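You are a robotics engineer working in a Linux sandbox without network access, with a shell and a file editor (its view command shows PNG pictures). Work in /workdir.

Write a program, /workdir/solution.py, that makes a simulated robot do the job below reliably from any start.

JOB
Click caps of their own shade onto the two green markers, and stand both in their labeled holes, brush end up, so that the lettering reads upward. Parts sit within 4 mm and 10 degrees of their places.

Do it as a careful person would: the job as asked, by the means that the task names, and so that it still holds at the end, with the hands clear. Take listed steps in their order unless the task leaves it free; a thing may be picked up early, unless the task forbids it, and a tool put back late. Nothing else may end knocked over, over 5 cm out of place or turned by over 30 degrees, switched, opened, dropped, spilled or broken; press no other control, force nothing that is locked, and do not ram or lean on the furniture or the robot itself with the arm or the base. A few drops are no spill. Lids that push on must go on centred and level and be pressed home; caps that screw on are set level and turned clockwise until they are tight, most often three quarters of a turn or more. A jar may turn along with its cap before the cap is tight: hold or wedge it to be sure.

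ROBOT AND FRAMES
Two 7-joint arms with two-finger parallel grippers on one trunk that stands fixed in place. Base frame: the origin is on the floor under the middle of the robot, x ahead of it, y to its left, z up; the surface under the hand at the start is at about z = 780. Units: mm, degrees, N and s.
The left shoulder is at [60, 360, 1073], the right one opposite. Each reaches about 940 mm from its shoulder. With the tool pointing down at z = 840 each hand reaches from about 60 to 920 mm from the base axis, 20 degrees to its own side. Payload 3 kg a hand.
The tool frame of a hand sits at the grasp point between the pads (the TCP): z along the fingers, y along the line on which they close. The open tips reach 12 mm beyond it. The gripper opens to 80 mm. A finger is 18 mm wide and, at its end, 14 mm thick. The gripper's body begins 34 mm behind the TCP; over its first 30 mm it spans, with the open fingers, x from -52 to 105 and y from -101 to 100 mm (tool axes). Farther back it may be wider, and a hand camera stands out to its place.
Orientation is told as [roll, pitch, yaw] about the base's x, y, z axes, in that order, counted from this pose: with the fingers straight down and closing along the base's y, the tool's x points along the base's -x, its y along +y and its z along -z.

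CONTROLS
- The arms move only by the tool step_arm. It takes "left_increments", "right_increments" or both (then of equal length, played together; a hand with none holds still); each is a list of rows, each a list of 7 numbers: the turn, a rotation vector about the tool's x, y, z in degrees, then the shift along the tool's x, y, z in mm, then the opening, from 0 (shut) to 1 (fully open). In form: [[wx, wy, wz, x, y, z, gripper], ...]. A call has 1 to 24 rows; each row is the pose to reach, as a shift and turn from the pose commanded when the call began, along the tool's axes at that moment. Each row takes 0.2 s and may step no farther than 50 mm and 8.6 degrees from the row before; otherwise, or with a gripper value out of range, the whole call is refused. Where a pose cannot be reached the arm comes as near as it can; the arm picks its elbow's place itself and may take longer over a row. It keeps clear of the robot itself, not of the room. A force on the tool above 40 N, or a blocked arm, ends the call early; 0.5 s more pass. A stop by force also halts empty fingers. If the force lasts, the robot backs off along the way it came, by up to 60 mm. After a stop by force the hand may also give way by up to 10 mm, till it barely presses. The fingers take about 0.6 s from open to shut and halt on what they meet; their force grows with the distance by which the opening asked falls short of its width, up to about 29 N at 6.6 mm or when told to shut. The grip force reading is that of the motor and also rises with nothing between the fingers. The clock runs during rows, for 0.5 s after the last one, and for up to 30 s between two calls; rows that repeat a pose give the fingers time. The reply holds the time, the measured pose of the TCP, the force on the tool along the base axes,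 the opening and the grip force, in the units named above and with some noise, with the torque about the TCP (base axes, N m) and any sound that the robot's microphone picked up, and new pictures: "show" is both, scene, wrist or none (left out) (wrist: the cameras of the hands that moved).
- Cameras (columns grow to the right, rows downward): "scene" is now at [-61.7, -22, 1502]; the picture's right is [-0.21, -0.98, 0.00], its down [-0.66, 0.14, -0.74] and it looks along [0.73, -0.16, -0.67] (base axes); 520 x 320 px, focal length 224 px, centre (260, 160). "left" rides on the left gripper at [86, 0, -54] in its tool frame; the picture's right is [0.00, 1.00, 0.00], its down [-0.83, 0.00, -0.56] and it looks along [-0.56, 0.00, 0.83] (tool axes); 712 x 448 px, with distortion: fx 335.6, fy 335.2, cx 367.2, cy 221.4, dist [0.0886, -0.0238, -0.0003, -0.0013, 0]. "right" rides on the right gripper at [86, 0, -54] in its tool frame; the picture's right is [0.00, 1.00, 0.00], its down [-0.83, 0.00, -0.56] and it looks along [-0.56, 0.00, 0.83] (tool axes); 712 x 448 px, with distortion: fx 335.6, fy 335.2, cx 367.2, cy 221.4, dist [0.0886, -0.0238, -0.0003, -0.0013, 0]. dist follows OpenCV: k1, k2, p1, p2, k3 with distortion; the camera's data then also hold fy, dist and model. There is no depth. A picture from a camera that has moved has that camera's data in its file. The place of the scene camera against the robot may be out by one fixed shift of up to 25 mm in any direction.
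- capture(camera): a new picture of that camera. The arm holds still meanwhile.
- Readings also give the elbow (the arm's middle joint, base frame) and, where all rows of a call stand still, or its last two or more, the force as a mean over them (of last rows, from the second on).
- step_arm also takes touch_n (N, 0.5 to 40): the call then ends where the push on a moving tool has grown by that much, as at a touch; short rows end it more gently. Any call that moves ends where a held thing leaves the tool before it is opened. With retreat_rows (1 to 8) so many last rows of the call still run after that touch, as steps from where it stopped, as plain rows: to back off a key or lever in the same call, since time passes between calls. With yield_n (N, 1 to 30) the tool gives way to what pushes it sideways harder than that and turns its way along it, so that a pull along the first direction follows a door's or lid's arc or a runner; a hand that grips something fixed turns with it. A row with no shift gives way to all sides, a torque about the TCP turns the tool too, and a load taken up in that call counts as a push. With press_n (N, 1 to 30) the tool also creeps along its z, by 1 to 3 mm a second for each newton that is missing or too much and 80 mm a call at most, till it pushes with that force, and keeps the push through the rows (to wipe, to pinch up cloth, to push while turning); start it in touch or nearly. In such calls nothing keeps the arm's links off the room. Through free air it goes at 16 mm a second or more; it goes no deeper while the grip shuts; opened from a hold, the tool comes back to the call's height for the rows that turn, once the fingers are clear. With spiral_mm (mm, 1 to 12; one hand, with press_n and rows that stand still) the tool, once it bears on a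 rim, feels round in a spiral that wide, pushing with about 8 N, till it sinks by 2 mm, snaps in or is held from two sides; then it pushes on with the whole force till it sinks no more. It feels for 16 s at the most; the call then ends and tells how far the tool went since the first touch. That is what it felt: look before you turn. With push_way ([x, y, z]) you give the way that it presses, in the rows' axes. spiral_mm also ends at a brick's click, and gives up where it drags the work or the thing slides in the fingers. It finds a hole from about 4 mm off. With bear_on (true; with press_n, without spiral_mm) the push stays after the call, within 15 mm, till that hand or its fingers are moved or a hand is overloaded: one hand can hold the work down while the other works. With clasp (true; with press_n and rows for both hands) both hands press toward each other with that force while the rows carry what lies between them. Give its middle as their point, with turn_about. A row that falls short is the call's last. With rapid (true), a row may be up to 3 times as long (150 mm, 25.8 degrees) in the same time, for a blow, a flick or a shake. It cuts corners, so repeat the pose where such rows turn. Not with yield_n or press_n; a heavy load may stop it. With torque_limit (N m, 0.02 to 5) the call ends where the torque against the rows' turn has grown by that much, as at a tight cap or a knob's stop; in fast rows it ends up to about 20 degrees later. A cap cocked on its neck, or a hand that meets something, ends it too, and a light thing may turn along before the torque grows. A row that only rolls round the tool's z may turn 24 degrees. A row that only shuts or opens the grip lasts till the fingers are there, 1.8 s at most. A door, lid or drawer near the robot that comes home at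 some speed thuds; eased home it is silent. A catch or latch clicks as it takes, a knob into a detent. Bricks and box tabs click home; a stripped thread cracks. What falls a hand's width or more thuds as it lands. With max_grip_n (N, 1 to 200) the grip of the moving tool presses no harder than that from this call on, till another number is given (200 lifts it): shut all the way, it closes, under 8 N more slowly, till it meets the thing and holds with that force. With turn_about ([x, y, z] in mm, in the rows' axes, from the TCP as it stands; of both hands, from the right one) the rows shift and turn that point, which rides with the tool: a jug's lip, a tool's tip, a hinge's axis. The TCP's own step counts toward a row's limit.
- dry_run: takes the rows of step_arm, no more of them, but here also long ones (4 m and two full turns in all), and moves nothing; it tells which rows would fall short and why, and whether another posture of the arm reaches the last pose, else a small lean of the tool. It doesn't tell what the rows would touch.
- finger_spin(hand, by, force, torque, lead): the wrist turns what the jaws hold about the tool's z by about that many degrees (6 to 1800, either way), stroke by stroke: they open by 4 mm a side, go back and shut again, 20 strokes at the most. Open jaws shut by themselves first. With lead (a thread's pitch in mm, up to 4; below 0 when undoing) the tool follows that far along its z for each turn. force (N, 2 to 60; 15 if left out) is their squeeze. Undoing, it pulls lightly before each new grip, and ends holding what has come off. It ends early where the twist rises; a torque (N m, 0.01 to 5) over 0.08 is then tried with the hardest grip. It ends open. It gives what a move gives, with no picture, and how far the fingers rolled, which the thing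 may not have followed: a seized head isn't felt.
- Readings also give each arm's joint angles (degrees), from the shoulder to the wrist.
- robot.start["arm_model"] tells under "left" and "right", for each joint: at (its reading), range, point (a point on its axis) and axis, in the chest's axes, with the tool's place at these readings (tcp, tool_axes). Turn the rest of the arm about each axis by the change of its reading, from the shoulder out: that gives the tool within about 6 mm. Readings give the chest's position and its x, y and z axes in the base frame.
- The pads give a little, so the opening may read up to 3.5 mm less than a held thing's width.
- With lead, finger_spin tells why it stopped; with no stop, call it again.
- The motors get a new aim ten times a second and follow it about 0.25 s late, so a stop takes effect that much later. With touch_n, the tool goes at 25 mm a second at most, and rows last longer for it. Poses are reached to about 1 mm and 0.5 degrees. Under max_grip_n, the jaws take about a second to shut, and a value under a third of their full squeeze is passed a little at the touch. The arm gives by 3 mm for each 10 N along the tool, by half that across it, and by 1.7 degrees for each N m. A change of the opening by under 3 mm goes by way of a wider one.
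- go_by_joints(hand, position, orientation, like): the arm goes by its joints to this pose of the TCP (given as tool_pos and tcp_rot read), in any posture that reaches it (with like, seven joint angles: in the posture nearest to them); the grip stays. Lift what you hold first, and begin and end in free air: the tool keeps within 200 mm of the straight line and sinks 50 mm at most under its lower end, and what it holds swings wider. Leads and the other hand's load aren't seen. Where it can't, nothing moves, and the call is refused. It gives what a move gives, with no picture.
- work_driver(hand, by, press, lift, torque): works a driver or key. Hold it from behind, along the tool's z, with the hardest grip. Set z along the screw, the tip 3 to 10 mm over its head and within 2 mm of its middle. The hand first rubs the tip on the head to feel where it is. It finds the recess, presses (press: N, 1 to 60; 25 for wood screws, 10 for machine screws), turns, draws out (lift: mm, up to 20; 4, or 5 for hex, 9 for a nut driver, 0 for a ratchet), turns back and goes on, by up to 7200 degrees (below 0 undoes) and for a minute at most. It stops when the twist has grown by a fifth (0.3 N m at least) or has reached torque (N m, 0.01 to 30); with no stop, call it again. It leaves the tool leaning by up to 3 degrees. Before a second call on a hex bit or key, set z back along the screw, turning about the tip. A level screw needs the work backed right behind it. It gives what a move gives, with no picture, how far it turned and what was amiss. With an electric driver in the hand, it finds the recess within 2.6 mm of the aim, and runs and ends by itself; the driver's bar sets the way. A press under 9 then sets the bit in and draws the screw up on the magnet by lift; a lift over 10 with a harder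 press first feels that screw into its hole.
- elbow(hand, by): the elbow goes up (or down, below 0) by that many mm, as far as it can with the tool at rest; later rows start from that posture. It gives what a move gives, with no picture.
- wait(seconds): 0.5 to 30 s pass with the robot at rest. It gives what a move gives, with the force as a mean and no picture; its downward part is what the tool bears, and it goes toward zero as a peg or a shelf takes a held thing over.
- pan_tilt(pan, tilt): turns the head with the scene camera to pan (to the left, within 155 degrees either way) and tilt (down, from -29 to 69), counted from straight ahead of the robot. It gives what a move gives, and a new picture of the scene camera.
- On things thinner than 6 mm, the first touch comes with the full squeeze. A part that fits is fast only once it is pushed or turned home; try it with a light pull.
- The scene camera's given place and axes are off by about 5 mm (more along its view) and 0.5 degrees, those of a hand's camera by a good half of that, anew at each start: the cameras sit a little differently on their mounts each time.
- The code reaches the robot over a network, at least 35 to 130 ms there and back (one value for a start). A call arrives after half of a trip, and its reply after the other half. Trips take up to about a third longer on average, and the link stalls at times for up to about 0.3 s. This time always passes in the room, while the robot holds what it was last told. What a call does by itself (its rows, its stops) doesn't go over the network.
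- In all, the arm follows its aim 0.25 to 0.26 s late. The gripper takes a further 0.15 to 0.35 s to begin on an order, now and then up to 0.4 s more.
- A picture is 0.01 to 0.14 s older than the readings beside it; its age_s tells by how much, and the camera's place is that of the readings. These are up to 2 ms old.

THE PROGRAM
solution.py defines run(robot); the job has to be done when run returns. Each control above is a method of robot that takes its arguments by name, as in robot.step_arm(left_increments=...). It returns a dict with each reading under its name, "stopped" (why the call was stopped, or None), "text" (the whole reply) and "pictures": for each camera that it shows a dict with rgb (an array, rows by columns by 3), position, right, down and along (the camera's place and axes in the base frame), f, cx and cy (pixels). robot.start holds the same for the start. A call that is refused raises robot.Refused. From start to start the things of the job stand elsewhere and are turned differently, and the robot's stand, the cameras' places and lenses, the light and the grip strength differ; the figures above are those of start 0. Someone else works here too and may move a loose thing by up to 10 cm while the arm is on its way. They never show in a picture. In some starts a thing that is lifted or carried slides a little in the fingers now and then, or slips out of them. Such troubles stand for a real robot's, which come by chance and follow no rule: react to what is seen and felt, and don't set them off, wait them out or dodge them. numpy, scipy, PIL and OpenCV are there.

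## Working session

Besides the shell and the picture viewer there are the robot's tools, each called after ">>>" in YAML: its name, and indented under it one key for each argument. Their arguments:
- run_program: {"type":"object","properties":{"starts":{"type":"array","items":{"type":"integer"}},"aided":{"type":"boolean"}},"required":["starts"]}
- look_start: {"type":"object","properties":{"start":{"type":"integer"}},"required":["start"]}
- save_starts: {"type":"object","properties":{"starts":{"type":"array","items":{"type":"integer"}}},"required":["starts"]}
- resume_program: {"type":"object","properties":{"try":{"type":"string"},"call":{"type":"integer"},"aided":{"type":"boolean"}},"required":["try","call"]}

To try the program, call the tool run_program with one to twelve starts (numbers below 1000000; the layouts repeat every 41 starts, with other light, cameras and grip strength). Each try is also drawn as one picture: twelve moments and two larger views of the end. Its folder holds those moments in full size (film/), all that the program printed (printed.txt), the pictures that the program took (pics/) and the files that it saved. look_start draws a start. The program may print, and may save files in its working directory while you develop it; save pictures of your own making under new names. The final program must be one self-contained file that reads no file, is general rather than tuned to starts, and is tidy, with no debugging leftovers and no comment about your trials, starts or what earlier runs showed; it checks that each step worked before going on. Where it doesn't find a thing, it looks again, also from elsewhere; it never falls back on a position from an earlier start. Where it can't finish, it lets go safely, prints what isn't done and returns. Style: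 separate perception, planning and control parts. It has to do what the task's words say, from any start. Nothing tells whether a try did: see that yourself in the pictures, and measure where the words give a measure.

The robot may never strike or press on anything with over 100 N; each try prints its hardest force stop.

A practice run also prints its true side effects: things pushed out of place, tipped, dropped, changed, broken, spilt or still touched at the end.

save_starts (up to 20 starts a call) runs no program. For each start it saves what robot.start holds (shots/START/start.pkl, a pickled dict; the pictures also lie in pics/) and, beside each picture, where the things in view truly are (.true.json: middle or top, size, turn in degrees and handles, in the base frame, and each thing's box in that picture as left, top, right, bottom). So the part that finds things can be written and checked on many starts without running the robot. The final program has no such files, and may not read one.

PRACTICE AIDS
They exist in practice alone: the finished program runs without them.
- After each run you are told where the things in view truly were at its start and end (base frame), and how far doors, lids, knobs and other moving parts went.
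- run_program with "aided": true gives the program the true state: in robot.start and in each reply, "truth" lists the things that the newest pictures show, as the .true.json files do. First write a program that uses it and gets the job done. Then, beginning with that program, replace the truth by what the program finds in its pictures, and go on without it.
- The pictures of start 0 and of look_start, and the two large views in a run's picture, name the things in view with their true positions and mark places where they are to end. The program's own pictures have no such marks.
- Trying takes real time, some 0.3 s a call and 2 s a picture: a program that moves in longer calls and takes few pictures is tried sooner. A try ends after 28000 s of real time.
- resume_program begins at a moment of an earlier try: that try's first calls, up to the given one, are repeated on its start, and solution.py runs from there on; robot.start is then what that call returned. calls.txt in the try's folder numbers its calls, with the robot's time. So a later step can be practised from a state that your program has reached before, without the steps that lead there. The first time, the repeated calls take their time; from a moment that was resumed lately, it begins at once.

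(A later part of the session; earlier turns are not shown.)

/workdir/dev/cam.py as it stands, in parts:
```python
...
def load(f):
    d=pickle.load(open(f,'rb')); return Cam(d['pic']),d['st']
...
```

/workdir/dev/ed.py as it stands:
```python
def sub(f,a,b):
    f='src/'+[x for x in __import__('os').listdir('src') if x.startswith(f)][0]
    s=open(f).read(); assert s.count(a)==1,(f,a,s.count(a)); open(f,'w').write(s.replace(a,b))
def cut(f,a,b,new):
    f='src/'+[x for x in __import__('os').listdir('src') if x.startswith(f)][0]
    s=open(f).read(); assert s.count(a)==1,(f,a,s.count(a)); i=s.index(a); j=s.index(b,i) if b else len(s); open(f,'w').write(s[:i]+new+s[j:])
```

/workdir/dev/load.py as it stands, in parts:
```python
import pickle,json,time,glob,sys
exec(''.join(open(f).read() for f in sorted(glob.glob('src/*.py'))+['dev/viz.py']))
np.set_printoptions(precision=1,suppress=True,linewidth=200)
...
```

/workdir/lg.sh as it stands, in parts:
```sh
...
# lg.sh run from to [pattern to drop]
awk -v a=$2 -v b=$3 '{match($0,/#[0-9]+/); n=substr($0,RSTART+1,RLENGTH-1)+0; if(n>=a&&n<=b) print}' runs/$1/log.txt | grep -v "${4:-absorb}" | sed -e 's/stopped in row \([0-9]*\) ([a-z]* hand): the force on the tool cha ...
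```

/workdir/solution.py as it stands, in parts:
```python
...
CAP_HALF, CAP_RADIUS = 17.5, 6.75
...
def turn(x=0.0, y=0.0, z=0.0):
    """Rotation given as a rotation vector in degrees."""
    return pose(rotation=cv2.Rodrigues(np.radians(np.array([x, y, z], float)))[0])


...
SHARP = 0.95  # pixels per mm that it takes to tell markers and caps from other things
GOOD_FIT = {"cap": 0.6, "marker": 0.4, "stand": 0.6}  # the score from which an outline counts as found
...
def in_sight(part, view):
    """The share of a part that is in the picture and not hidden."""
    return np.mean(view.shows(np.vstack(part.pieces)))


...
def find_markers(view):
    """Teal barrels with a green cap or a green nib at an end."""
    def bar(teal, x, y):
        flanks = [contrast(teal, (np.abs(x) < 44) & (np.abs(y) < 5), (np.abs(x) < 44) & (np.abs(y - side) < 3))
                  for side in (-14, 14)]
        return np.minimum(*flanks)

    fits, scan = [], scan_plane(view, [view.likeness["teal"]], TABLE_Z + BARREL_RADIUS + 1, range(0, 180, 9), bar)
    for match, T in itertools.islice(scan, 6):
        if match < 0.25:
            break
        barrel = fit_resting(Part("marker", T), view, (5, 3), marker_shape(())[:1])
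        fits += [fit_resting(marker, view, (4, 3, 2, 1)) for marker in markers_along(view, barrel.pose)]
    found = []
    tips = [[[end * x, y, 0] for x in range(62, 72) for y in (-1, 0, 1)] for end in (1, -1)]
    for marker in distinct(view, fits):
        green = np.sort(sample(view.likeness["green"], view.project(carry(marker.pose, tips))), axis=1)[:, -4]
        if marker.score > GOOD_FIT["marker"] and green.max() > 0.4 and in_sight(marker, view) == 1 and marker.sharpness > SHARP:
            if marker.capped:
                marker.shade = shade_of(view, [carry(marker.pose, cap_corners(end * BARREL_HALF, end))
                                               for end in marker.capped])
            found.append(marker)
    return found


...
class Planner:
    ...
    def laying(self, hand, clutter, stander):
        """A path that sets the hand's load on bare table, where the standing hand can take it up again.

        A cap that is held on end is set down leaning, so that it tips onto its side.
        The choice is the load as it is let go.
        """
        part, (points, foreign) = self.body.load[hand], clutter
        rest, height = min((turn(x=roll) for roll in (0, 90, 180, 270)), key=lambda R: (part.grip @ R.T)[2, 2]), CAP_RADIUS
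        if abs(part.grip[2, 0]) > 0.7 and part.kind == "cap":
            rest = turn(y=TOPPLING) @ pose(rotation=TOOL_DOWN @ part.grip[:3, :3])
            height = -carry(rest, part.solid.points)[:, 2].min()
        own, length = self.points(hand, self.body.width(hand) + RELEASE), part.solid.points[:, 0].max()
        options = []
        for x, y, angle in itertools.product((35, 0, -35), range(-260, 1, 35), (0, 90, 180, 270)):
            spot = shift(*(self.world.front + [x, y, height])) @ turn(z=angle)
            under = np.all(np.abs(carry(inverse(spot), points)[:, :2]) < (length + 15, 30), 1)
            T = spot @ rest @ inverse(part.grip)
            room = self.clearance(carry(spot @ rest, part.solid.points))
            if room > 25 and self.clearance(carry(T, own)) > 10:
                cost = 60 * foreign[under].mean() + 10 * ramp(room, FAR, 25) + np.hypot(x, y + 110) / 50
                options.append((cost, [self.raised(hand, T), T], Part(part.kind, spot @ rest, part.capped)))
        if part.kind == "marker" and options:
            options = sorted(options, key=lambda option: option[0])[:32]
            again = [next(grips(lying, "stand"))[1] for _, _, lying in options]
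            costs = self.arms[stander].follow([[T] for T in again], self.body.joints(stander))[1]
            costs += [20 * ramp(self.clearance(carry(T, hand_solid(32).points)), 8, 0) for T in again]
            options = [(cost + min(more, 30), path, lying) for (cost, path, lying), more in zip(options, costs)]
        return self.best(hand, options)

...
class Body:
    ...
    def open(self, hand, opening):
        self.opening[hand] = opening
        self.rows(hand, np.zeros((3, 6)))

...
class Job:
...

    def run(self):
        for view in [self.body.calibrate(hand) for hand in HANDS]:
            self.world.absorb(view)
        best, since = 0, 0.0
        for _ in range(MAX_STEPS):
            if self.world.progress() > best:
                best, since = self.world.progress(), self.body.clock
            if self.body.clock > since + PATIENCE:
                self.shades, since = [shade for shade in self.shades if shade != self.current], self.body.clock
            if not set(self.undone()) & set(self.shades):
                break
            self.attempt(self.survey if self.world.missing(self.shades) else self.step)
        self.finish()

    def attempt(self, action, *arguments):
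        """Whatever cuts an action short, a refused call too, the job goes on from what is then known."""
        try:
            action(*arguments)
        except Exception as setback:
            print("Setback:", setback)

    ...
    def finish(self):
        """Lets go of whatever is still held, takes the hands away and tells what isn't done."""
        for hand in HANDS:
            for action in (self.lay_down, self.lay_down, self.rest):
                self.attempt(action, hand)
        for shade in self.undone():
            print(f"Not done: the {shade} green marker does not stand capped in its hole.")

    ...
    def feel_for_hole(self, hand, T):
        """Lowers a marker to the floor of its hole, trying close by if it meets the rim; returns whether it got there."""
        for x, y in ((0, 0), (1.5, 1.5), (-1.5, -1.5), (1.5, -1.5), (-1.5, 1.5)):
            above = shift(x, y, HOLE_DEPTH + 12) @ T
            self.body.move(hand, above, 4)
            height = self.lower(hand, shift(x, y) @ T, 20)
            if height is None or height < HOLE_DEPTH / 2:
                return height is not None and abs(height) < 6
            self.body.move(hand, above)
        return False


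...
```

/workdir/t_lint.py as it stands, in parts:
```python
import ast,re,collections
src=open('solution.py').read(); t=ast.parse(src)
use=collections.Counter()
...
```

```bash
cd /workdir; python3 - <<'E'
exec(open('dev/ed.py').read())
sub('b3','''        if marker.score > GOOD_FIT["marker"] and green.max() > 0.4 and in_sight(marker, view) == 1 and marker.sharpness > SHARP:
''','''        plain = in_sight(marker, view) == 1 and marker.sharpness > SHARP
        if plain and marker.score > GOOD_FIT["marker"] and green.max() > 0.4:
''')
sub('c2','''        rest, height = min((turn(x=roll) for roll in (0, 90, 180, 270)), key=lambda R: (part.grip @ R.T)[2, 2]), CAP_RADIUS
''','''        rest = min((turn(x=roll) for roll in (0, 90, 180, 270)), key=lambda R: (part.grip @ R.T)[2, 2])
        height = CAP_RADIUS
''')
sub('d2','''"""Lowers a marker to the floor of its hole, trying close by if it meets the rim; returns whether it got there."""''',
'''"""Lowers a marker into its hole, trying close by if it meets the rim; returns whether it met the floor."""''')
sub('d2','''    def run(self):
        for view''','''    def run(self):
        self.attempt(self.work)
        self.finish()

    def work(self):
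        for view''')
sub('d2','''self.step)
        self.finish()
''','''self.step)
''')
E
cat > mk.sh <<'E'
#!/bin/bash
cd /workdir; python3 - "$@" <<'P'
import glob,re,sys
s='\n\n\n'.join(open(f).read().strip('\n') for f in sorted(glob.glob('src/*.py')))+'\n'
s=re.sub(r'(# -{20}.*)\n+(?=class |def |@)',r'\1\n\n\n',s)
s+=''.join(open(f'dev/{f}.py').read() for f in sys.argv[1:])
open('solution.py','w').write(s)
P
python3 -m py_compile solution.py && wc -l solution.py
E
./mk.sh; python3 t_lint.py
cat > t_moved.py <<'E'
import pickle,glob,sys,os,re,numpy as np
for run in sys.argv[1:]:
    last={}; touched=set()
    fs=sorted(glob.glob(f'{run}/v*.pkl'),key=lambda f:int(re.search(r'/v(\d+)',f)[1]))[:70]
    for f in fs:
        d=pickle.load(open(f,'rb')); t=d['truth']
        if t is None: continue
        t=t['things'] if isinstance(t,dict) else t
        for x in t:
            n=x['name']; c=np.array(x['centre'])
            if c[2]>810 and 'green' in n: touched.add(n)
            if n in last and n not in touched and np.linalg.norm(c-last[n][0])>6: print(run,n,last[n],c,os.path.basename(f))
            last[n]=(c,os.path.basename(f))
E
python3 t_moved.py runs/02[3-7]* | cut -c1-200
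```

```text
1959 solution.py
2 2 ------------------------------- geometry
2 2 -------------------- perception: cameras
2 2 ----------- perception: fitting outlines
2 1 ---------- perception: finding the parts
2 2 ----- perception: the state of the table
2 1 --------------------- planning: the arms
2 1 ---------- planning: paths for the hands
2 1 ------------- control: hands and cameras
2 1 ----------------------- control: the job
runs/023_start16 light green fine tip cap (array([766., 107., 787.]), 'v148_left_pick.pkl') [382. 427. 787.] v161_left_survey.pkl
runs/023_start16 light green fine tip cap (array([382., 427., 787.]), 'v172_left_pick.pkl') [435.  15. 797.] v187_left_survey.pkl
runs/023_start16 light green brush tip cap (array([738., -15., 787.]), 'v306_left_pick.pkl') [500. 180. 787.] v323_left_survey.pkl
runs/024_start9 pencil (array([1005., -302.,  857.]), 'v012_right_survey.pkl') [1015. -302.  857.] v012_right_survey.pkl
runs/025_start10 dark green brush tip cap (array([674., 163., 797.]), 'v063_left_pick.pkl') [586. 241. 797.] v078_left_survey.pkl
runs/025_start10 light green fine tip cap (array([819., 200., 787.]), 'v291_left_pick.pkl') [551.  72. 797.] v304_left_survey.pkl
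runs/025_start14 dark green brush tip cap (array([589., 198., 797.]), 'v037_right_pick.pkl') [ -568. -1131.     7.] v081_right_survey.pkl
runs/025_start17 dark green brush tip cap (array([661., 103., 797.]), 'v040_right_pick.pkl') [667. 112. 787.] v050_right_survey.pkl
runs/025_start5 light green brush tip cap (array([723., -33., 787.]), 'v201_left_pick.pkl') [766. -72. 787.] v211_left_survey.pkl
runs/025_start9 pencil (array([1005., -302.,  857.]), 'v012_right_survey.pkl') [1015. -302.  857.] v012_right_survey.pkl
runs/026_start10 dark green brush tip cap (array([674., 163., 797.]), 'v077_left_pick.pkl') [578. -66. 791.] v110_left_survey.pkl
runs/026_start17 dark green brush tip cap (array([661., 103., 797.]), 'v022_right_pick.pkl') [ 680. -132.  804.] v035_right_survey.pkl
runs/027_start16 dark green brush tip cap (array([580.,  44., 797.]), 'v060_right_pick.pkl') [ 493. -134.  787.] v071_right_survey.pkl
runs/027_start17 light green fine tip cap (array([803., 135., 787.]), 'v143_left_pick.pkl') [566.   4. 797.] v173_left_survey.pkl
```

```bash
cd /workdir; ./mk.sh hook; rm -rf runs/00* runs/01* 2>/dev/null
```

```text
2053 solution.py
```

>>> run_program:
  starts: [22,23,24,26,27,28,29,30,32,33,34,35]
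  aided: true

```text
start 22: the program ran to its end; ended at 1699 s after 902 calls; force stops 0; side effects: none; picture: runs/028_start22/film.png
truly, at the start (base frame, mm): light green marker middle [716.0, -152.0, 790.0], turned 171.0 degrees; dark green marker middle [761.0, 190.0, 786.0], turned -121.0 degrees; light green brush tip cap middle [749.0, 126.0, 787.0], turned 59.0 degrees; light green fine tip cap middle [820.0, 207.0, 787.0], turned 45.0 degrees; dark green brush tip cap middle [634.0, 198.0, 797.0], turned -86.0 degrees; grid paper pad middle [715.0, -61.0, 782.0], turned -79.0 degrees; turtle card strip middle [703.0, -30.0, 784.0]; wooden marker stand middle [660.0, 312.0, 803.0], turned -90.0 degrees; white card panel middle [698.0, -295.0, 780.0]; dark green fine tip cap middle [696.0, 230.0, 787.0], turned 59.0 degrees; stamp scrubber middle [675.0, 440.0, 786.0], turned -88.0 degrees; spray button middle [680.0, 575.0, 892.0], slid to -0.0 (shut 0.0, open 6.0); square punch lever middle [904.0, -300.0, 833.0], turned to -0.0 degrees (shut 0.0, open 20.0); green card strip middle [690.0, -410.0, 780.0]; stamp cleaner spray middle [680.0, 575.0, 830.0], turned -90.0 degrees; turtle stamp case lid middle [939.0, -79.0, 794.0], turned to -0.0 degrees (shut 0.0, open 178.0)
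truly, at the end (base frame, mm): light green marker middle [579.0, 296.0, 815.0], turned 180.0 degrees; dark green marker middle [520.0, 178.0, 787.0], turned -180.0 degrees; light green brush tip cap middle [623.0, 299.0, 830.0], turned 0.0 degrees; light green fine tip cap middle [506.0, 291.0, 792.0], turned -180.0 degrees; dark green brush tip cap middle [520.0, 131.0, 787.0], turned -66.0 degrees; spray button middle [680.0, 575.0, 892.0], slid to -0.0 (shut 0.0, open 6.0); stamp cleaner spray middle [680.0, 575.0, 830.0], turned -90.0 degrees; green card strip middle [690.0, -410.0, 780.0]; stamp scrubber middle [675.0, 440.0, 786.0], turned -88.0 degrees; dotted embossing plate middle [675.0, -575.0, 783.0], turned -88.0 degrees; white card panel middle [698.0, -295.0, 780.0]; gift box lid middle [675.0, 740.0, 816.0], turned -84.0 degrees; wooden marker stand middle [660.0, 312.0, 803.0], turned -90.0 degrees; gift box middle [675.0, 740.0, 800.0], turned -84.0 degrees; dark green fine tip cap middle [520.0, 254.0, 787.0], turned 0.0 degrees; star stamp middle [795.0, 505.0, 789.0], turned -70.0 degrees
truly, parts that move: spray button slides from 0 (shut) to 6 (open) mm: -0 at the start, -0 to -0 on the way, -0 at the end; square punch lever turns from 0 (shut) to 20 (open) degrees: -0 at the start, -0 to -0 on the way, -0 at the end; turtle stamp case lid turns from 0 (shut) to 178 (open) degrees: -0 at the start, -0 to -0 on the way, -0 at the end; embossing machine crank turns from 0 (shut) to 360 (open) degrees: -0 at the start, -0 to -0 on the way, -0 at the end; square punch ram slides from 0 (shut) to 8 (open) mm: -0 at the start, -0 to -0 on the way, -0 at the end
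Setback: something slipped out of the right hand
Not found: the dark green marker, the light green marker
Setback: something slipped out of the left hand
Not done: the dark green marker does not stand capped in its hole.
Not done: the light green marker does not stand capped in its hole.

start 23: the program ran to its end; ended at 917 s after 505 calls; force stops 0; side effects: none; picture: runs/028_start23/film.png
truly, at the start (base frame, mm): light green marker middle [570.0, -92.0, 790.0], turned 141.0 degrees; dark green marker middle [721.0, 178.0, 786.0], turned -126.0 degrees; light green brush tip cap middle [738.0, 132.0, 787.0], turned 29.0 degrees; light green fine tip cap middle [727.0, 251.0, 787.0], turned 83.0 degrees; dark green brush tip cap middle [595.0, 195.0, 797.0], turned -90.0 degrees; wooden marker stand middle [610.0, 312.0, 803.0], turned -90.0 degrees; dark green fine tip cap middle [659.0, 222.0, 787.0], turned 54.0 degrees; stamp scrubber middle [625.0, 440.0, 786.0], turned -88.0 degrees; spray button middle [630.0, 575.0, 892.0], slid to -0.0 (shut 0.0, open 6.0); grid paper pad middle [615.0, -14.0, 782.0], turned -109.0 degrees; thanks stamp middle [745.0, 335.0, 789.0], turned -82.0 degrees; turtle card strip middle [620.0, 20.0, 784.0]; white card panel middle [648.0, -295.0, 780.0]; stamp cleaner spray middle [630.0, 575.0, 830.0], turned -90.0 degrees; flower stamp middle [750.0, 425.0, 789.0], turned -100.0 degrees; square punch lever middle [854.0, -300.0, 833.0], turned to -0.0 degrees (shut 0.0, open 20.0)
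truly, at the end (base frame, mm): light green marker middle [611.0, 293.0, 884.0], turned -178.0 degrees; dark green marker middle [610.0, 331.0, 884.0], turned -180.0 degrees; dark green brush tip cap middle [610.0, 331.0, 931.0], turned 0.0 degrees; stamp cleaner spray middle [630.0, 575.0, 830.0], turned -90.0 degrees; green card strip middle [640.0, -410.0, 780.0]; stamp scrubber middle [625.0, 440.0, 786.0], turned -88.0 degrees; dotted embossing plate middle [625.0, -575.0, 783.0], turned -88.0 degrees; white card panel middle [648.0, -295.0, 780.0]; dark green fine tip cap middle [610.0, 331.0, 807.0], turned 0.0 degrees; gift box lid middle [625.0, 740.0, 816.0], turned -84.0 degrees; wooden marker stand middle [610.0, 312.0, 803.0], turned -90.0 degrees; gift box middle [625.0, 740.0, 800.0], turned -84.0 degrees; small white card middle [760.0, -565.0, 780.0]; square punch ram middle [828.0, -300.0, 814.0], slid to -0.0 (shut 0.0, open 8.0); square punch lever middle [854.0, -300.0, 833.0], turned to -0.0 degrees (shut 0.0, open 20.0); red ink cube lid middle [860.0, 530.0, 794.0], turned -78.0 degrees
truly, parts that move: spray button slides from 0 (shut) to 6 (open) mm: -0 at the start, -0 to -0 on the way, -0 at the end; square punch lever turns from 0 (shut) to 20 (open) degrees: -0 at the start, -0 to -0 on the way, -0 at the end; turtle stamp case lid turns from 0 (shut) to 178 (open) degrees: -0 at the start, -0 to -0 on the way, -0 at the end; embossing machine crank turns from 0 (shut) to 360 (open) degrees: -0 at the start, -0 to -0 on the way, -0 at the end; stamp press lid turns from 0 (shut) to 178 (open) degrees: -0 at the start, -0 to -0 on the way, -0 at the end; square punch ram slides from 0 (shut) to 8 (open) mm: -0 at the start, -0 to -0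 on the way, -0 at the end
Setback: something slipped out of the left hand
Setback: something slipped out of the left hand
Setback: the cap needs a new grip

start 24: the program ran to its end; ended at 1022 s after 562 calls; force stops 0; side effects: none; picture: runs/028_start24/film.png
truly, at the start (base frame, mm): light green marker middle [573.0, -256.0, 790.0], turned 163.0 degrees; dark green marker middle [715.0, 84.0, 786.0], turned -112.0 degrees; light green brush tip cap middle [644.0, 15.0, 787.0], turned 51.0 degrees; light green fine tip cap middle [756.0, 159.0, 787.0], turned 53.0 degrees; dark green brush tip cap middle [588.0, 71.0, 797.0], turned -76.0 degrees; spray button middle [630.0, 475.0, 892.0], slid to -0.0 (shut 0.0, open 6.0); stamp cleaner spray middle [630.0, 475.0, 830.0], turned -90.0 degrees; stamp scrubber middle [625.0, 340.0, 786.0], turned -88.0 degrees; wooden marker stand middle [610.0, 212.0, 803.0], turned -90.0 degrees; flower stamp middle [750.0, 325.0, 789.0], turned -100.0 degrees; star stamp middle [745.0, 405.0, 789.0], turned -70.0 degrees; thanks stamp middle [745.0, 235.0, 789.0], turned -82.0 degrees; grid paper pad middle [585.0, -167.0, 782.0], turned -87.0 degrees; turtle card strip middle [577.0, -134.0, 784.0]; dark green fine tip cap middle [644.0, 112.0, 787.0], turned 68.0 degrees; white card panel middle [648.0, -395.0, 780.0]
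truly, at the end (base frame, mm): light green marker middle [611.0, 193.0, 884.0], turned -180.0 degrees; dark green marker middle [610.0, 233.0, 884.0], turned 180.0 degrees; light green brush tip cap middle [611.0, 193.0, 931.0], turned -180.0 degrees; dark green brush tip cap middle [610.0, 233.0, 931.0], turned 0.0 degrees; stamp cleaner spray middle [630.0, 475.0, 830.0], turned -90.0 degrees; stamp scrubber middle [625.0, 340.0, 786.0], turned -88.0 degrees; white card panel middle [648.0, -395.0, 780.0]; green card strip middle [640.0, -510.0, 780.0]; dark green fine tip cap middle [610.0, 233.0, 807.0], turned 0.0 degrees; gift box lid middle [625.0, 640.0, 816.0], turned -84.0 degrees; wooden marker stand middle [610.0, 212.0, 803.0], turned -90.0 degrees; gift box middle [625.0, 640.0, 800.0], turned -84.0 degrees; star stamp middle [745.0, 405.0, 789.0], turned -70.0 degrees; grid paper pad middle [585.0, -167.0, 782.0], turned -87.0 degrees; flower stamp middle [750.0, 325.0, 789.0], turned -100.0 degrees; dotted embossing plate middle [625.0, -675.0, 783.0], turned -88.0 degrees
truly, parts that move: spray button slides from 0 (shut) to 6 (open) mm: -0 at the start, -0 to -0 on the way, -0 at the end; turtle stamp case lid turns from 0 (shut) to 178 (open) degrees: -0 at the start, -0 to -0 on the way, -0 at the end; square punch ram slides from 0 (shut) to 8 (open) mm: -0 at the start, -0 to -0 on the way, -0 at the end; square punch lever turns from 0 (shut) to 20 (open) degrees: -0 at the start, -0 to -0 on the way, -0 at the end
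Setback: something slipped out of the left hand
Setback: something slipped out of the left hand
Setback: something slipped out of the left hand
Setback: something slipped out of the left hand
Setback: something slipped out of the left hand
Setback: the cap does not stay on this end

start 26: the program ran to its end; ended at 658 s after 349 calls; force stops 0; side effects: none; picture: runs/028_start26/film.png
truly, at the start (base frame, mm): light green marker middle [523.0, -298.0, 790.0], turned 150.0 degrees; dark green marker middle [640.0, 26.0, 786.0], turned -122.0 degrees; light green brush tip cap middle [654.0, -50.0, 787.0], turned 37.0 degrees; light green fine tip cap middle [657.0, 75.0, 787.0], turned 46.0 degrees; dark green brush tip cap middle [512.0, 36.0, 797.0], turned -87.0 degrees; wooden marker stand middle [510.0, 162.0, 803.0], turned -90.0 degrees; turtle card strip middle [555.0, -180.0, 784.0]; grid paper pad middle [555.0, -213.0, 782.0], turned -100.0 degrees; spray button middle [530.0, 425.0, 892.0], slid to -0.0 (shut 0.0, open 6.0); thanks stamp middle [645.0, 185.0, 789.0], turned -82.0 degrees; turtle stamp case lid middle [789.0, -229.0, 794.0], turned to -0.0 degrees (shut 0.0, open 178.0); stamp scrubber middle [525.0, 290.0, 786.0], turned -88.0 degrees; dark green fine tip cap middle [575.0, 67.0, 787.0], turned 58.0 degrees; turtle stamp case middle [789.0, -224.0, 784.0], turned -92.0 degrees; turtle stamp middle [744.0, -79.0, 789.0], turned -40.0 degrees; flower stamp middle [650.0, 275.0, 789.0], turned -100.0 degrees
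truly, at the end (base frame, mm): light green marker middle [510.0, 142.0, 884.0], turned -180.0 degrees; dark green marker middle [510.0, 183.0, 884.0], turned -180.0 degrees; light green brush tip cap middle [510.0, 142.0, 931.0], turned 0.0 degrees; dark green brush tip cap middle [510.0, 183.0, 931.0], turned 0.0 degrees; stamp cleaner spray middle [530.0, 425.0, 830.0], turned -90.0 degrees; white card panel middle [548.0, -445.0, 780.0]; gift box lid middle [525.0, 590.0, 816.0], turned -84.0 degrees; stamp scrubber middle [525.0, 290.0, 786.0], turned -88.0 degrees; gift box middle [525.0, 590.0, 800.0], turned -84.0 degrees; green card strip middle [540.0, -560.0, 780.0]; dark green fine tip cap middle [510.0, 183.0, 807.0], turned 0.0 degrees; wooden marker stand middle [510.0, 162.0, 803.0], turned -90.0 degrees; grid paper pad middle [555.0, -213.0, 782.0], turned -100.0 degrees; star stamp middle [645.0, 355.0, 789.0], turned -70.0 degrees; turtle card strip middle [555.0, -180.0, 784.0]; flower stamp middle [650.0, 275.0, 789.0], turned -100.0 degrees
truly, parts that move: spray button slides from 0 (shut) to 6 (open) mm: -0 at the start, -0 to -0 on the way, -0 at the end; turtle stamp case lid turns from 0 (shut) to 178 (open) degrees: -0 at the start, -0 to -0 on the way, -0 at the end; square punch ram slides from 0 (shut) to 8 (open) mm: -0 at the start, -0 to -0 on the way, -0 at the end; square punch lever turns from 0 (shut) to 20 (open) degrees: -0 at the start, -0 to -0 on the way, -0 at the end

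start 27: the program ran to its end; ended at 644 s after 352 calls; force stops 0; side effects: none; picture: runs/028_start27/film.png
truly, at the start (base frame, mm): light green marker middle [598.0, -145.0, 790.0], turned 172.0 degrees; dark green marker middle [660.0, 184.0, 786.0], turned -123.0 degrees; light green brush tip cap middle [627.0, 133.0, 787.0], turned 60.0 degrees; light green fine tip cap middle [683.0, 137.0, 787.0], turned 53.0 degrees; dark green brush tip cap middle [533.0, 196.0, 797.0], turned -88.0 degrees; wooden marker stand middle [560.0, 312.0, 803.0], turned -90.0 degrees; dark green fine tip cap middle [596.0, 226.0, 787.0], turned 57.0 degrees; stamp scrubber middle [575.0, 440.0, 786.0], turned -88.0 degrees; spray button middle [580.0, 575.0, 892.0], slid to -0.0 (shut 0.0, open 6.0); grid paper pad middle [596.0, -55.0, 782.0], turned -78.0 degrees; thanks stamp middle [695.0, 335.0, 789.0], turned -82.0 degrees; turtle card strip middle [583.0, -24.0, 784.0]; square punch lever middle [804.0, -300.0, 833.0], turned to -0.0 degrees (shut 0.0, open 20.0); turtle stamp case lid middle [839.0, -79.0, 794.0], turned to -0.0 degrees (shut 0.0, open 178.0); flower stamp middle [700.0, 425.0, 789.0], turned -100.0 degrees; stamp cleaner spray middle [580.0, 575.0, 830.0], turned -90.0 degrees
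truly, at the end (base frame, mm): light green marker middle [561.0, 294.0, 884.0], turned -180.0 degrees; dark green marker middle [560.0, 333.0, 884.0], turned -180.0 degrees; light green brush tip cap middle [561.0, 294.0, 931.0], turned 1.0 degrees; dark green brush tip cap middle [560.0, 333.0, 931.0], turned 0.0 degrees; stamp cleaner spray middle [580.0, 575.0, 830.0], turned -90.0 degrees; green card strip middle [590.0, -410.0, 780.0]; stamp scrubber middle [575.0, 440.0, 786.0], turned -88.0 degrees; dotted embossing plate middle [575.0, -575.0, 783.0], turned -88.0 degrees; white card panel middle [598.0, -295.0, 780.0]; dark green fine tip cap middle [560.0, 333.0, 807.0], turned 0.0 degrees; gift box lid middle [575.0, 740.0, 816.0], turned -84.0 degrees; wooden marker stand middle [560.0, 313.0, 803.0], turned -90.0 degrees; gift box middle [575.0, 740.0, 800.0], turned -84.0 degrees; star stamp middle [695.0, 505.0, 789.0], turned -70.0 degrees; flower stamp middle [700.0, 425.0, 789.0], turned -100.0 degrees; small white card middle [710.0, -565.0, 780.0]
truly, parts that move: spray button slides from 0 (shut) to 6 (open) mm: -0 at the start, -0 to -0 on the way, -0 at the end; square punch lever turns from 0 (shut) to 20 (open) degrees: -0 at the start, -0 to -0 on the way, -0 at the end; turtle stamp case lid turns from 0 (shut) to 178 (open) degrees: -0 at the start, -0 to -0 on the way, -0 at the end; square punch ram slides from 0 (shut) to 8 (open) mm: -0 at the start, -0 to -0 on the way, -0 at the end

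start 28: the program ran to its end; ended at 657 s after 371 calls; force stops 0; side effects: none; picture: runs/028_start28/film.png
truly, at the start (base frame, mm): light green marker middle [586.0, -243.0, 790.0], turned 168.0 degrees; dark green marker middle [672.0, 78.0, 786.0], turned -126.0 degrees; light green brush tip cap middle [631.0, 33.0, 787.0], turned 56.0 degrees; light green fine tip cap middle [721.0, 152.0, 787.0], turned 33.0 degrees; dark green brush tip cap middle [545.0, 95.0, 797.0], turned -90.0 degrees; spray button middle [580.0, 475.0, 892.0], slid to -0.0 (shut 0.0, open 6.0); turtle card strip middle [578.0, -121.0, 784.0]; grid paper pad middle [589.0, -153.0, 782.0], turned -82.0 degrees; wooden marker stand middle [560.0, 212.0, 803.0], turned -90.0 degrees; stamp scrubber middle [575.0, 340.0, 786.0], turned -88.0 degrees; stamp cleaner spray middle [580.0, 475.0, 830.0], turned -90.0 degrees; flower stamp middle [700.0, 325.0, 789.0], turned -100.0 degrees; thanks stamp middle [695.0, 235.0, 789.0], turned -82.0 degrees; star stamp middle [695.0, 405.0, 789.0], turned -70.0 degrees; dark green fine tip cap middle [609.0, 122.0, 787.0], turned 54.0 degrees; turtle stamp middle [794.0, -29.0, 789.0], turned -40.0 degrees
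truly, at the end (base frame, mm): light green marker middle [560.0, 194.0, 884.0], turned 179.0 degrees; dark green marker middle [559.0, 234.0, 884.0], turned 180.0 degrees; light green brush tip cap middle [560.0, 194.0, 931.0], turned 0.0 degrees; dark green brush tip cap middle [559.0, 234.0, 931.0], turned 0.0 degrees; stamp cleaner spray middle [580.0, 475.0, 830.0], turned -90.0 degrees; stamp scrubber middle [575.0, 340.0, 786.0], turned -88.0 degrees; white card panel middle [598.0, -395.0, 780.0]; green card strip middle [590.0, -510.0, 780.0]; dark green fine tip cap middle [559.0, 234.0, 807.0], turned 0.0 degrees; gift box lid middle [575.0, 640.0, 816.0], turned -84.0 degrees; wooden marker stand middle [560.0, 213.0, 803.0], turned -90.0 degrees; gift box middle [575.0, 640.0, 800.0], turned -84.0 degrees; star stamp middle [695.0, 405.0, 789.0], turned -70.0 degrees; dotted embossing plate middle [575.0, -675.0, 783.0], turned -88.0 degrees; flower stamp middle [700.0, 325.0, 789.0], turned -100.0 degrees; grid paper pad middle [589.0, -153.0, 782.0], turned -82.0 degrees
truly, parts that move: spray button slides from 0 (shut) to 6 (open) mm: -0 at the start, -0 to -0 on the way, -0 at the end; turtle stamp case lid turns from 0 (shut) to 178 (open) degrees: -0 at the start, -0 to -0 on the way, -0 at the end; square punch lever turns from 0 (shut) to 20 (open) degrees: -0 at the start, -0 to -0 on the way, -0 at the end; square punch ram slides from 0 (shut) to 8 (open) mm: -0 at the start, -0 to -0 on the way, -0 at the end; stamp press lid turns from 0 (shut) to 178 (open) degrees: -0 at the start, -0 to -0 on the way, -0 at the end

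start 29: the program ran to its end; ended at 612 s after 335 calls; force stops 0; side effects: none; picture: runs/028_start29/film.png
truly, at the start (base frame, mm): light green marker middle [542.0, -337.0, 790.0], turned 155.0 degrees; dark green marker middle [604.0, -17.0, 786.0], turned -119.0 degrees; light green brush tip cap middle [648.0, -78.0, 787.0], turned 43.0 degrees; light green fine tip cap middle [651.0, 43.0, 787.0], turned 77.0 degrees; dark green brush tip cap middle [477.0, -15.0, 797.0], turned -83.0 degrees; spray button middle [530.0, 375.0, 892.0], slid to -0.0 (shut 0.0, open 6.0); wooden marker stand middle [510.0, 112.0, 803.0], turned -90.0 degrees; stamp scrubber middle [525.0, 240.0, 786.0], turned -88.0 degrees; stamp cleaner spray middle [530.0, 375.0, 830.0], turned -90.0 degrees; flower stamp middle [650.0, 225.0, 789.0], turned -100.0 degrees; thanks stamp middle [645.0, 135.0, 789.0], turned -82.0 degrees; star stamp middle [645.0, 305.0, 789.0], turned -70.0 degrees; grid paper pad middle [565.0, -250.0, 782.0], turned -95.0 degrees; turtle card strip middle [562.0, -217.0, 784.0]; dark green fine tip cap middle [537.0, 20.0, 787.0], turned 61.0 degrees; white card panel middle [548.0, -495.0, 780.0]
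truly, at the end (base frame, mm): light green marker middle [511.0, 93.0, 884.0], turned -179.0 degrees; dark green marker middle [511.0, 132.0, 884.0], turned -179.0 degrees; light green brush tip cap middle [511.0, 93.0, 931.0], turned 1.0 degrees; dark green brush tip cap middle [511.0, 132.0, 931.0], turned 0.0 degrees; spray button middle [530.0, 375.0, 892.0], slid to -0.0 (shut 0.0, open 6.0); stamp cleaner spray middle [530.0, 375.0, 830.0], turned -90.0 degrees; gift box lid middle [525.0, 540.0, 816.0], turned -84.0 degrees; gift box middle [525.0, 540.0, 800.0], turned -84.0 degrees; white card panel middle [548.0, -495.0, 780.0]; stamp scrubber middle [525.0, 240.0, 786.0], turned -88.0 degrees; green card strip middle [540.0, -610.0, 780.0]; grid paper pad middle [565.0, -250.0, 782.0], turned -95.0 degrees; turtle card strip middle [562.0, -217.0, 784.0]; star stamp middle [645.0, 305.0, 789.0], turned -70.0 degrees; dark green fine tip cap middle [511.0, 132.0, 807.0], turned 1.0 degrees; wooden marker stand middle [510.0, 112.0, 803.0], turned -90.0 degrees
truly, parts that move: spray button slides from 0 (shut) to 6 (open) mm: -0 at the start, -0 to -0 on the way, -0 at the end; turtle stamp case lid turns from 0 (shut) to 178 (open) degrees: -0 at the start, -0 to -0 on the way, -0 at the end; stamp press lid turns from 0 (shut) to 178 (open) degrees: -0 at the start, -0 to -0 on the way, -0 at the end; square punch lever turns from 0 (shut) to 20 (open) degrees: -0 at the start, -0 to -0 on the way, -0 at the end; square punch ram slides from 0 (shut) to 8 (open) mm: -0 at the start, -0 to -0 on the way, -0 at the end

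start 30: the program ran to its end; ended at 682 s after 366 calls; force stops 0; side effects: none; picture: runs/028_start30/film.png
truly, at the start (base frame, mm): light green marker middle [606.0, -90.0, 790.0], turned 136.0 degrees; dark green marker middle [722.0, 128.0, 786.0], turned -126.0 degrees; light green brush tip cap middle [791.0, 120.0, 787.0], turned 24.0 degrees; light green fine tip cap middle [767.0, 204.0, 787.0], turned 33.0 degrees; dark green brush tip cap middle [595.0, 145.0, 797.0], turned -90.0 degrees; grid paper pad middle [656.0, -16.0, 782.0], turned -114.0 degrees; turtle card strip middle [664.0, 17.0, 784.0]; wooden marker stand middle [610.0, 262.0, 803.0], turned -90.0 degrees; white card panel middle [648.0, -345.0, 780.0]; spray button middle [630.0, 525.0, 892.0], slid to -0.0 (shut 0.0, open 6.0); stamp scrubber middle [625.0, 390.0, 786.0], turned -88.0 degrees; dark green fine tip cap middle [659.0, 172.0, 787.0], turned 54.0 degrees; stamp cleaner spray middle [630.0, 525.0, 830.0], turned -90.0 degrees; turtle stamp middle [844.0, 21.0, 789.0], turned -40.0 degrees; turtle stamp case lid middle [889.0, -129.0, 794.0], turned to -0.0 degrees (shut 0.0, open 178.0); turtle stamp case middle [889.0, -124.0, 784.0], turned -92.0 degrees
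truly, at the end (base frame, mm): light green marker middle [609.0, 242.0, 884.0], turned -180.0 degrees; dark green marker middle [610.0, 283.0, 884.0], turned -179.0 degrees; dark green brush tip cap middle [610.0, 283.0, 931.0], turned 1.0 degrees; stamp cleaner spray middle [630.0, 525.0, 830.0], turned -90.0 degrees; stamp scrubber middle [625.0, 390.0, 786.0], turned -88.0 degrees; green card strip middle [640.0, -460.0, 780.0]; white card panel middle [648.0, -345.0, 780.0]; dark green fine tip cap middle [610.0, 283.0, 807.0], turned 1.0 degrees; gift box lid middle [625.0, 690.0, 816.0], turned -84.0 degrees; wooden marker stand middle [610.0, 262.0, 803.0], turned -90.0 degrees; gift box middle [625.0, 690.0, 800.0], turned -84.0 degrees; dotted embossing plate middle [625.0, -625.0, 783.0], turned -88.0 degrees; flower stamp middle [750.0, 375.0, 789.0], turned -100.0 degrees; square punch ram middle [828.0, -350.0, 814.0], slid to -0.0 (shut 0.0, open 8.0); small white card middle [760.0, -615.0, 780.0]; square punch lever middle [854.0, -350.0, 833.0], turned to -0.0 degrees (shut 0.0, open 20.0)
truly, parts that move: spray button slides from 0 (shut) to 6 (open) mm: -0 at the start, -0 to -0 on the way, -0 at the end; turtle stamp case lid turns from 0 (shut) to 178 (open) degrees: -0 at the start, -0 to -0 on the way, -0 at the end; square punch lever turns from 0 (shut) to 20 (open) degrees: -0 at the start, -0 to -0 on the way, -0 at the end; square punch ram slides from 0 (shut) to 8 (open) mm: -0 at the start, -0 to -0 on the way, -0 at the end

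start 32: the program ran to its end; ended at 622 s after 346 calls; force stops 0; side effects: none; picture: runs/028_start32/film.png
truly, at the start (base frame, mm): light green marker middle [572.0, -218.0, 790.0], turned 171.0 degrees; dark green marker middle [672.0, 78.0, 786.0], turned -126.0 degrees; light green brush tip cap middle [606.0, 60.0, 787.0], turned 58.0 degrees; light green fine tip cap middle [721.0, 133.0, 787.0], turned 69.0 degrees; dark green brush tip cap middle [545.0, 95.0, 797.0], turned -90.0 degrees; spray button middle [580.0, 475.0, 892.0], slid to -0.0 (shut 0.0, open 6.0); wooden marker stand middle [560.0, 212.0, 803.0], turned -90.0 degrees; stamp scrubber middle [575.0, 340.0, 786.0], turned -88.0 degrees; stamp cleaner spray middle [580.0, 475.0, 830.0], turned -90.0 degrees; grid paper pad middle [571.0, -128.0, 782.0], turned -79.0 degrees; turtle card strip middle [559.0, -97.0, 784.0]; flower stamp middle [700.0, 325.0, 789.0], turned -100.0 degrees; dark green fine tip cap middle [609.0, 122.0, 787.0], turned 54.0 degrees; thanks stamp middle [695.0, 235.0, 789.0], turned -82.0 degrees; star stamp middle [695.0, 405.0, 789.0], turned -70.0 degrees; white card panel middle [598.0, -395.0, 780.0]
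truly, at the end (base frame, mm): light green marker middle [560.0, 193.0, 884.0], turned 176.0 degrees; dark green marker middle [560.0, 233.0, 884.0], turned 177.0 degrees; light green brush tip cap middle [560.0, 193.0, 931.0], turned -4.0 degrees; dark green brush tip cap middle [560.0, 233.0, 931.0], turned -4.0 degrees; stamp cleaner spray middle [580.0, 475.0, 830.0], turned -90.0 degrees; stamp scrubber middle [575.0, 340.0, 786.0], turned -88.0 degrees; white card panel middle [598.0, -395.0, 780.0]; green card strip middle [590.0, -510.0, 780.0]; dark green fine tip cap middle [560.0, 233.0, 807.0], turned -3.0 degrees; gift box lid middle [575.0, 640.0, 816.0], turned -84.0 degrees; wooden marker stand middle [560.0, 212.0, 803.0], turned -90.0 degrees; gift box middle [575.0, 640.0, 800.0], turned -84.0 degrees; star stamp middle [695.0, 405.0, 789.0], turned -70.0 degrees; flower stamp middle [700.0, 325.0, 789.0], turned -100.0 degrees; dotted embossing plate middle [575.0, -675.0, 783.0], turned -88.0 degrees; grid paper pad middle [571.0, -128.0, 782.0], turned -79.0 degrees
truly, parts that move: spray button slides from 0 (shut) to 6 (open) mm: -0 at the start, -0 to -0 on the way, -0 at the end; turtle stamp case lid turns from 0 (shut) to 178 (open) degrees: -0 at the start, -0 to -0 on the way, -0 at the end; square punch lever turns from 0 (shut) to 20 (open) degrees: -0 at the start, -0 to -0 on the way, -0 at the end; square punch ram slides from 0 (shut) to 8 (open) mm: -0 at the start, -0 to -0 on the way, -0 at the end

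start 33: the program ran to its end; ended at 668 s after 367 calls; force stops 0; side effects: none; picture: runs/028_start33/film.png
truly, at the start (base frame, mm): light green marker middle [549.0, -182.0, 790.0], turned 157.0 degrees; dark green marker middle [646.0, 135.0, 786.0], turned -121.0 degrees; light green brush tip cap middle [647.0, 81.0, 787.0], turned 45.0 degrees; light green fine tip cap middle [695.0, 152.0, 787.0], turned 77.0 degrees; dark green brush tip cap middle [519.0, 141.0, 797.0], turned -85.0 degrees; grid paper pad middle [570.0, -94.0, 782.0], turned -93.0 degrees; turtle card strip middle [565.0, -61.0, 784.0]; spray button middle [530.0, 525.0, 892.0], slid to -0.0 (shut 0.0, open 6.0); thanks stamp middle [645.0, 285.0, 789.0], turned -82.0 degrees; flower stamp middle [650.0, 375.0, 789.0], turned -100.0 degrees; wooden marker stand middle [510.0, 262.0, 803.0], turned -90.0 degrees; stamp scrubber middle [525.0, 390.0, 786.0], turned -88.0 degrees; star stamp middle [645.0, 455.0, 789.0], turned -70.0 degrees; stamp cleaner spray middle [530.0, 525.0, 830.0], turned -90.0 degrees; dark green fine tip cap middle [581.0, 174.0, 787.0], turned 59.0 degrees; gold ink pad lid middle [770.0, 375.0, 794.0], turned -93.0 degrees
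truly, at the end (base frame, mm): light green marker middle [510.0, 242.0, 884.0], turned -174.0 degrees; dark green marker middle [510.0, 283.0, 884.0], turned -180.0 degrees; light green brush tip cap middle [510.0, 242.0, 931.0], turned 6.0 degrees; dark green brush tip cap middle [510.0, 283.0, 931.0], turned 0.0 degrees; stamp cleaner spray middle [530.0, 525.0, 830.0], turned -90.0 degrees; stamp scrubber middle [525.0, 390.0, 786.0], turned -88.0 degrees; green card strip middle [540.0, -460.0, 780.0]; white card panel middle [548.0, -345.0, 780.0]; dark green fine tip cap middle [510.0, 283.0, 807.0], turned 0.0 degrees; gift box lid middle [525.0, 690.0, 816.0], turned -84.0 degrees; wooden marker stand middle [510.0, 262.0, 803.0], turned -90.0 degrees; gift box middle [525.0, 690.0, 800.0], turned -84.0 degrees; dotted embossing plate middle [525.0, -625.0, 783.0], turned -88.0 degrees; star stamp middle [645.0, 455.0, 789.0], turned -70.0 degrees; flower stamp middle [650.0, 375.0, 789.0], turned -100.0 degrees; thanks stamp middle [645.0, 285.0, 789.0], turned -82.0 degrees
truly, parts that move: spray button slides from 0 (shut) to 6 (open) mm: -0 at the start, -0 to -0 on the way, -0 at the end; square punch lever turns from 0 (shut) to 20 (open) degrees: -0 at the start, -0 to -0 on the way, -0 at the end; turtle stamp case lid turns from 0 (shut) to 178 (open) degrees: -0 at the start, -0 to -0 on the way, -0 at the end; embossing machine crank turns from 0 (shut) to 360 (open) degrees: -0 at the start, -0 to -0 on the way, -0 at the end; square punch ram slides from 0 (shut) to 8 (open) mm: -0 at the start, -0 to -0 on the way, -0 at the end

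start 34: the program ran to its end; ended at 633 s after 347 calls; force stops 0; side effects: none; picture: runs/028_start34/film.png
truly, at the start (base frame, mm): light green marker middle [566.0, -171.0, 790.0], turned 144.0 degrees; dark green marker middle [671.0, 78.0, 786.0], turned -126.0 degrees; light green brush tip cap middle [720.0, 63.0, 787.0], turned 32.0 degrees; light green fine tip cap middle [652.0, 169.0, 787.0], turned 89.0 degrees; dark green brush tip cap middle [545.0, 95.0, 797.0], turned -90.0 degrees; wooden marker stand middle [560.0, 212.0, 803.0], turned -90.0 degrees; spray button middle [580.0, 475.0, 892.0], slid to -0.0 (shut 0.0, open 6.0); stamp scrubber middle [575.0, 340.0, 786.0], turned -88.0 degrees; grid paper pad middle [606.0, -90.0, 782.0], turned -106.0 degrees; turtle card strip middle [609.0, -56.0, 784.0]; stamp cleaner spray middle [580.0, 475.0, 830.0], turned -90.0 degrees; dark green fine tip cap middle [609.0, 122.0, 787.0], turned 54.0 degrees; thanks stamp middle [695.0, 235.0, 789.0], turned -82.0 degrees; flower stamp middle [700.0, 325.0, 789.0], turned -100.0 degrees; star stamp middle [695.0, 405.0, 789.0], turned -70.0 degrees; turtle stamp middle [794.0, -29.0, 789.0], turned -40.0 degrees
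truly, at the end (base frame, mm): light green marker middle [560.0, 192.0, 884.0], turned -180.0 degrees; dark green marker middle [560.0, 233.0, 884.0], turned 180.0 degrees; light green brush tip cap middle [560.0, 192.0, 931.0], turned 0.0 degrees; dark green brush tip cap middle [560.0, 233.0, 931.0], turned 0.0 degrees; stamp cleaner spray middle [580.0, 475.0, 830.0], turned -90.0 degrees; stamp scrubber middle [575.0, 340.0, 786.0], turned -88.0 degrees; white card panel middle [598.0, -395.0, 780.0]; green card strip middle [590.0, -510.0, 780.0]; dark green fine tip cap middle [560.0, 233.0, 807.0], turned 0.0 degrees; gift box lid middle [575.0, 640.0, 816.0], turned -84.0 degrees; wooden marker stand middle [560.0, 212.0, 803.0], turned -90.0 degrees; gift box middle [575.0, 640.0, 800.0], turned -84.0 degrees; star stamp middle [695.0, 405.0, 789.0], turned -70.0 degrees; dotted embossing plate middle [575.0, -675.0, 783.0], turned -88.0 degrees; flower stamp middle [700.0, 325.0, 789.0], turned -100.0 degrees; thanks stamp middle [695.0, 235.0, 789.0], turned -82.0 degrees
truly, parts that move: spray button slides from 0 (shut) to 6 (open) mm: -0 at the start, -0 to -0 on the way, -0 at the end; turtle stamp case lid turns from 0 (shut) to 178 (open) degrees: -0 at the start, -0 to -0 on the way, -0 at the end; square punch ram slides from 0 (shut) to 8 (open) mm: -0 at the start, -0 to -0 on the way, -0 at the end; square punch lever turns from 0 (shut) to 20 (open) degrees: -0 at the start, -0 to -0 on the way, -0 at the end

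start 35: the program ran to its end; ended at 674 s after 358 calls; force stops 0; side effects: none; picture: runs/028_start35/film.png
truly, at the start (base frame, mm): light green marker middle [603.0, -350.0, 790.0], turned 150.0 degrees; dark green marker middle [724.0, -15.0, 786.0], turned -129.0 degrees; light green brush tip cap middle [733.0, -102.0, 787.0], turned 38.0 degrees; light green fine tip cap middle [753.0, 55.0, 787.0], turned 94.0 degrees; dark green brush tip cap middle [599.0, 10.0, 797.0], turned -94.0 degrees; spray button middle [630.0, 375.0, 892.0], slid to -0.0 (shut 0.0, open 6.0); stamp scrubber middle [625.0, 240.0, 786.0], turned -88.0 degrees; wooden marker stand middle [610.0, 112.0, 803.0], turned -90.0 degrees; stamp cleaner spray middle [630.0, 375.0, 830.0], turned -90.0 degrees; turtle card strip middle [634.0, -232.0, 784.0]; flower stamp middle [750.0, 225.0, 789.0], turned -100.0 degrees; grid paper pad middle [634.0, -265.0, 782.0], turned -100.0 degrees; star stamp middle [745.0, 305.0, 789.0], turned -70.0 degrees; thanks stamp middle [745.0, 135.0, 789.0], turned -82.0 degrees; dark green fine tip cap middle [665.0, 34.0, 787.0], turned 51.0 degrees; gold ink pad lid middle [870.0, 225.0, 794.0], turned -93.0 degrees
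truly, at the end (base frame, mm): light green marker middle [610.0, 93.0, 884.0], turned 180.0 degrees; dark green marker middle [610.0, 133.0, 884.0], turned -180.0 degrees; dark green brush tip cap middle [610.0, 133.0, 931.0], turned 1.0 degrees; stamp cleaner spray middle [630.0, 375.0, 830.0], turned -90.0 degrees; gift box lid middle [625.0, 540.0, 816.0], turned -84.0 degrees; gift box middle [625.0, 540.0, 800.0], turned -84.0 degrees; white card panel middle [648.0, -495.0, 780.0]; grid paper pad middle [634.0, -265.0, 782.0], turned -100.0 degrees; stamp scrubber middle [625.0, 240.0, 786.0], turned -88.0 degrees; turtle card strip middle [634.0, -232.0, 784.0]; green card strip middle [640.0, -610.0, 780.0]; star stamp middle [745.0, 305.0, 789.0], turned -70.0 degrees; dark green fine tip cap middle [610.0, 133.0, 807.0], turned 0.0 degrees; wooden marker stand middle [610.0, 112.0, 803.0], turned -90.0 degrees; flower stamp middle [750.0, 225.0, 789.0], turned -100.0 degrees; square punch ram middle [828.0, -500.0, 814.0], slid to -0.0 (shut 0.0, open 8.0)
truly, parts that move: spray button slides from 0 (shut) to 6 (open) mm: -0 at the start, -0 to -0 on the way, -0 at the end; turtle stamp case lid turns from 0 (shut) to 178 (open) degrees: -0 at the start, -0 to -0 on the way, -0 at the end; square punch lever turns from 0 (shut) to 20 (open) degrees: -0 at the start, -0 to -0 on the way, -0 at the end; square punch ram slides from 0 (shut) to 8 (open) mm: -0 at the start, -0 to -0 on the way, -0 at the end; stamp press lid turns from 0 (shut) to 178 (open) degrees: -0 at the start, -0 to -0 on the way, -0 at the end
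```

```bash
cd /workdir; grep -n "slipped at\|SETBACK\|\] pick \|examine" runs/028_start22/log.txt | sed -e 's/  */ /g' | cut -c1-170 | head -20; n=$(grep -n "slipped at" runs/028_start22/log.txt | head -1 | cut -d: -f1); tail -n +$n runs/028_start22/log.txt | grep absorb | head -8 | sed -e 's/  */ /g' -e 's/ up-\?0.00//g' -e 's/ l-\?0.00//g'| cut -c1-330; grep -h "slipped at" runs/028_start2[34]/log.txt | sed -e 's/  */ /g' -e 's/array//g'
```

```text
5:[24s #6] pick left <dark marker [748.3 198. 787.5] h149 up0.00 c[1] s0.88 l0.00> cap
14:[68s #23] pick right <dark cap [634.3 197.7 797.5] h4 up-1.00 c[] s1.00 l0.00> cap
25:[143s #67] slipped at ('right', array([ 610.7, -112.8, 983.5]), array([503.5, -7.2, 936. ])) front [520. 312.2 780. ]
26:[143s #67] !! SETBACK in measure_loads something slipped out of the right hand
28:[155s #77] pick right <dark cap [552.3 41. 786.8] h87 up0.00 c[] s0.94 l0.00> cap
52:[286s #159] pick right <light marker [ 720.9 -137.1 787.5] h81 up0.00 c[] s0.78 l0.00> cap
61:[322s #173] pick left <light cap [820.6 206.2 786.8] h135 up0.00 c[] s0.99 l0.00> cap
80:[440s #246] pick left <light cap [749.8 124.3 786.8] h148 up0.00 c[] s0.89 l0.00> cap
106:[579s #331] pick left <light marker [485. 52.2 786.8] h0 up0.00 c[-1, 1] s0.77 l2.85> stand
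128:[694s #399] examine [744.7 -68. 786.8]
129:[719s #409] examine [ 778. -117.8 786.8]
143:[892s #491] examine [747.3 -67.9 786.8]
144:[920s #501] examine [ 780.3 -119. 786.8]
145:[958s #516] examine [ 649.5 -377.8 786.8]
146:[969s #519] examine [ 631.8 -410.2 786.8]
160:[1081s #587] examine [747.1 -68.9 786.8]
161:[1107s #597] examine [ 780.4 -125.1 786.8]
175:[1267s #677] examine [734.8 -68.8 786.8]
176:[1291s #685] examine [ 775.7 -118.7 786.8]
177:[1325s #698] examine [ 740.9 -377.7 786.8]
[155s #77] absorb v077_right_survey <dark cap [552.3 41. 786.8] h87 c[] s0.94> missing []
[161s #80] absorb v080_right_inspect <dark cap [551.7 41.5 786.8] h87 c[] s0.99> <light cap [749.8 124.3 786.8] h148 c[] s0.89> missing []
[172s #85] absorb v085_right_inspect <dark cap [551. 41.6 786.8] h-93 c[] s0.98 l0.75> missing []
[295s #162] absorb v162_right_inspect <light marker [ 719.6 -136.7 787.5] h81 c[] s0.82> missing []
[303s #165] absorb v165_right_inspect <light marker [ 717.6 -135.4 787.5] h-99 c[] s0.70 l1.03> missing []
[336s #182] absorb v182_left_inspect <light cap [820.8 207. 786.8] h135 c[] s1.00> missing []
[346s #187] absorb v187_left_inspect <light cap [820.2 206.2 786.8] h-45 c[] s0.98 l0.83> missing []
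[454s #256] absorb v256_left_inspect <light cap [749.8 126.4 786.8] h148 c[] s1.00> missing []
[383s #201] slipped at ('left', ([ 622. , 35.9, 1067.3]), ([560.3, 77.1, 908.8])) front [471.2 311.9 780. ]
[459s #246] slipped at ('left', ([561.3, 76.3, 907.1]), ([494.6, 18.9, 945.9])) front [471.2 311.9 780. ]
[290s #154] slipped at ('left', ([493.5, -11.1, 946.5]), ([561.5, 49.2, 905.8])) front [471. 211.6 780. ]
[370s #202] slipped at ('left', ([ 622.3, 11.9, 1071.9]), ([559.9, 47.8, 906.4])) front [471. 211.6 780. ]
[421s #230] slipped at ('left', ([591.2, 46.6, 869.7]), ([567.4, 75.2, 872.1])) front [471. 211.6 780. ]
[469s #251] slipped at ('left', ([643. , 15. , 869.9]), ([574.2, 30.5, 878.3])) front [471. 211.6 780. ]
[547s #293] slipped at ('left', ([559.1, 49.2, 906.8]), ([ 623.5, 10.5, 1069.2])) front [471. 211.6 780. ]
```

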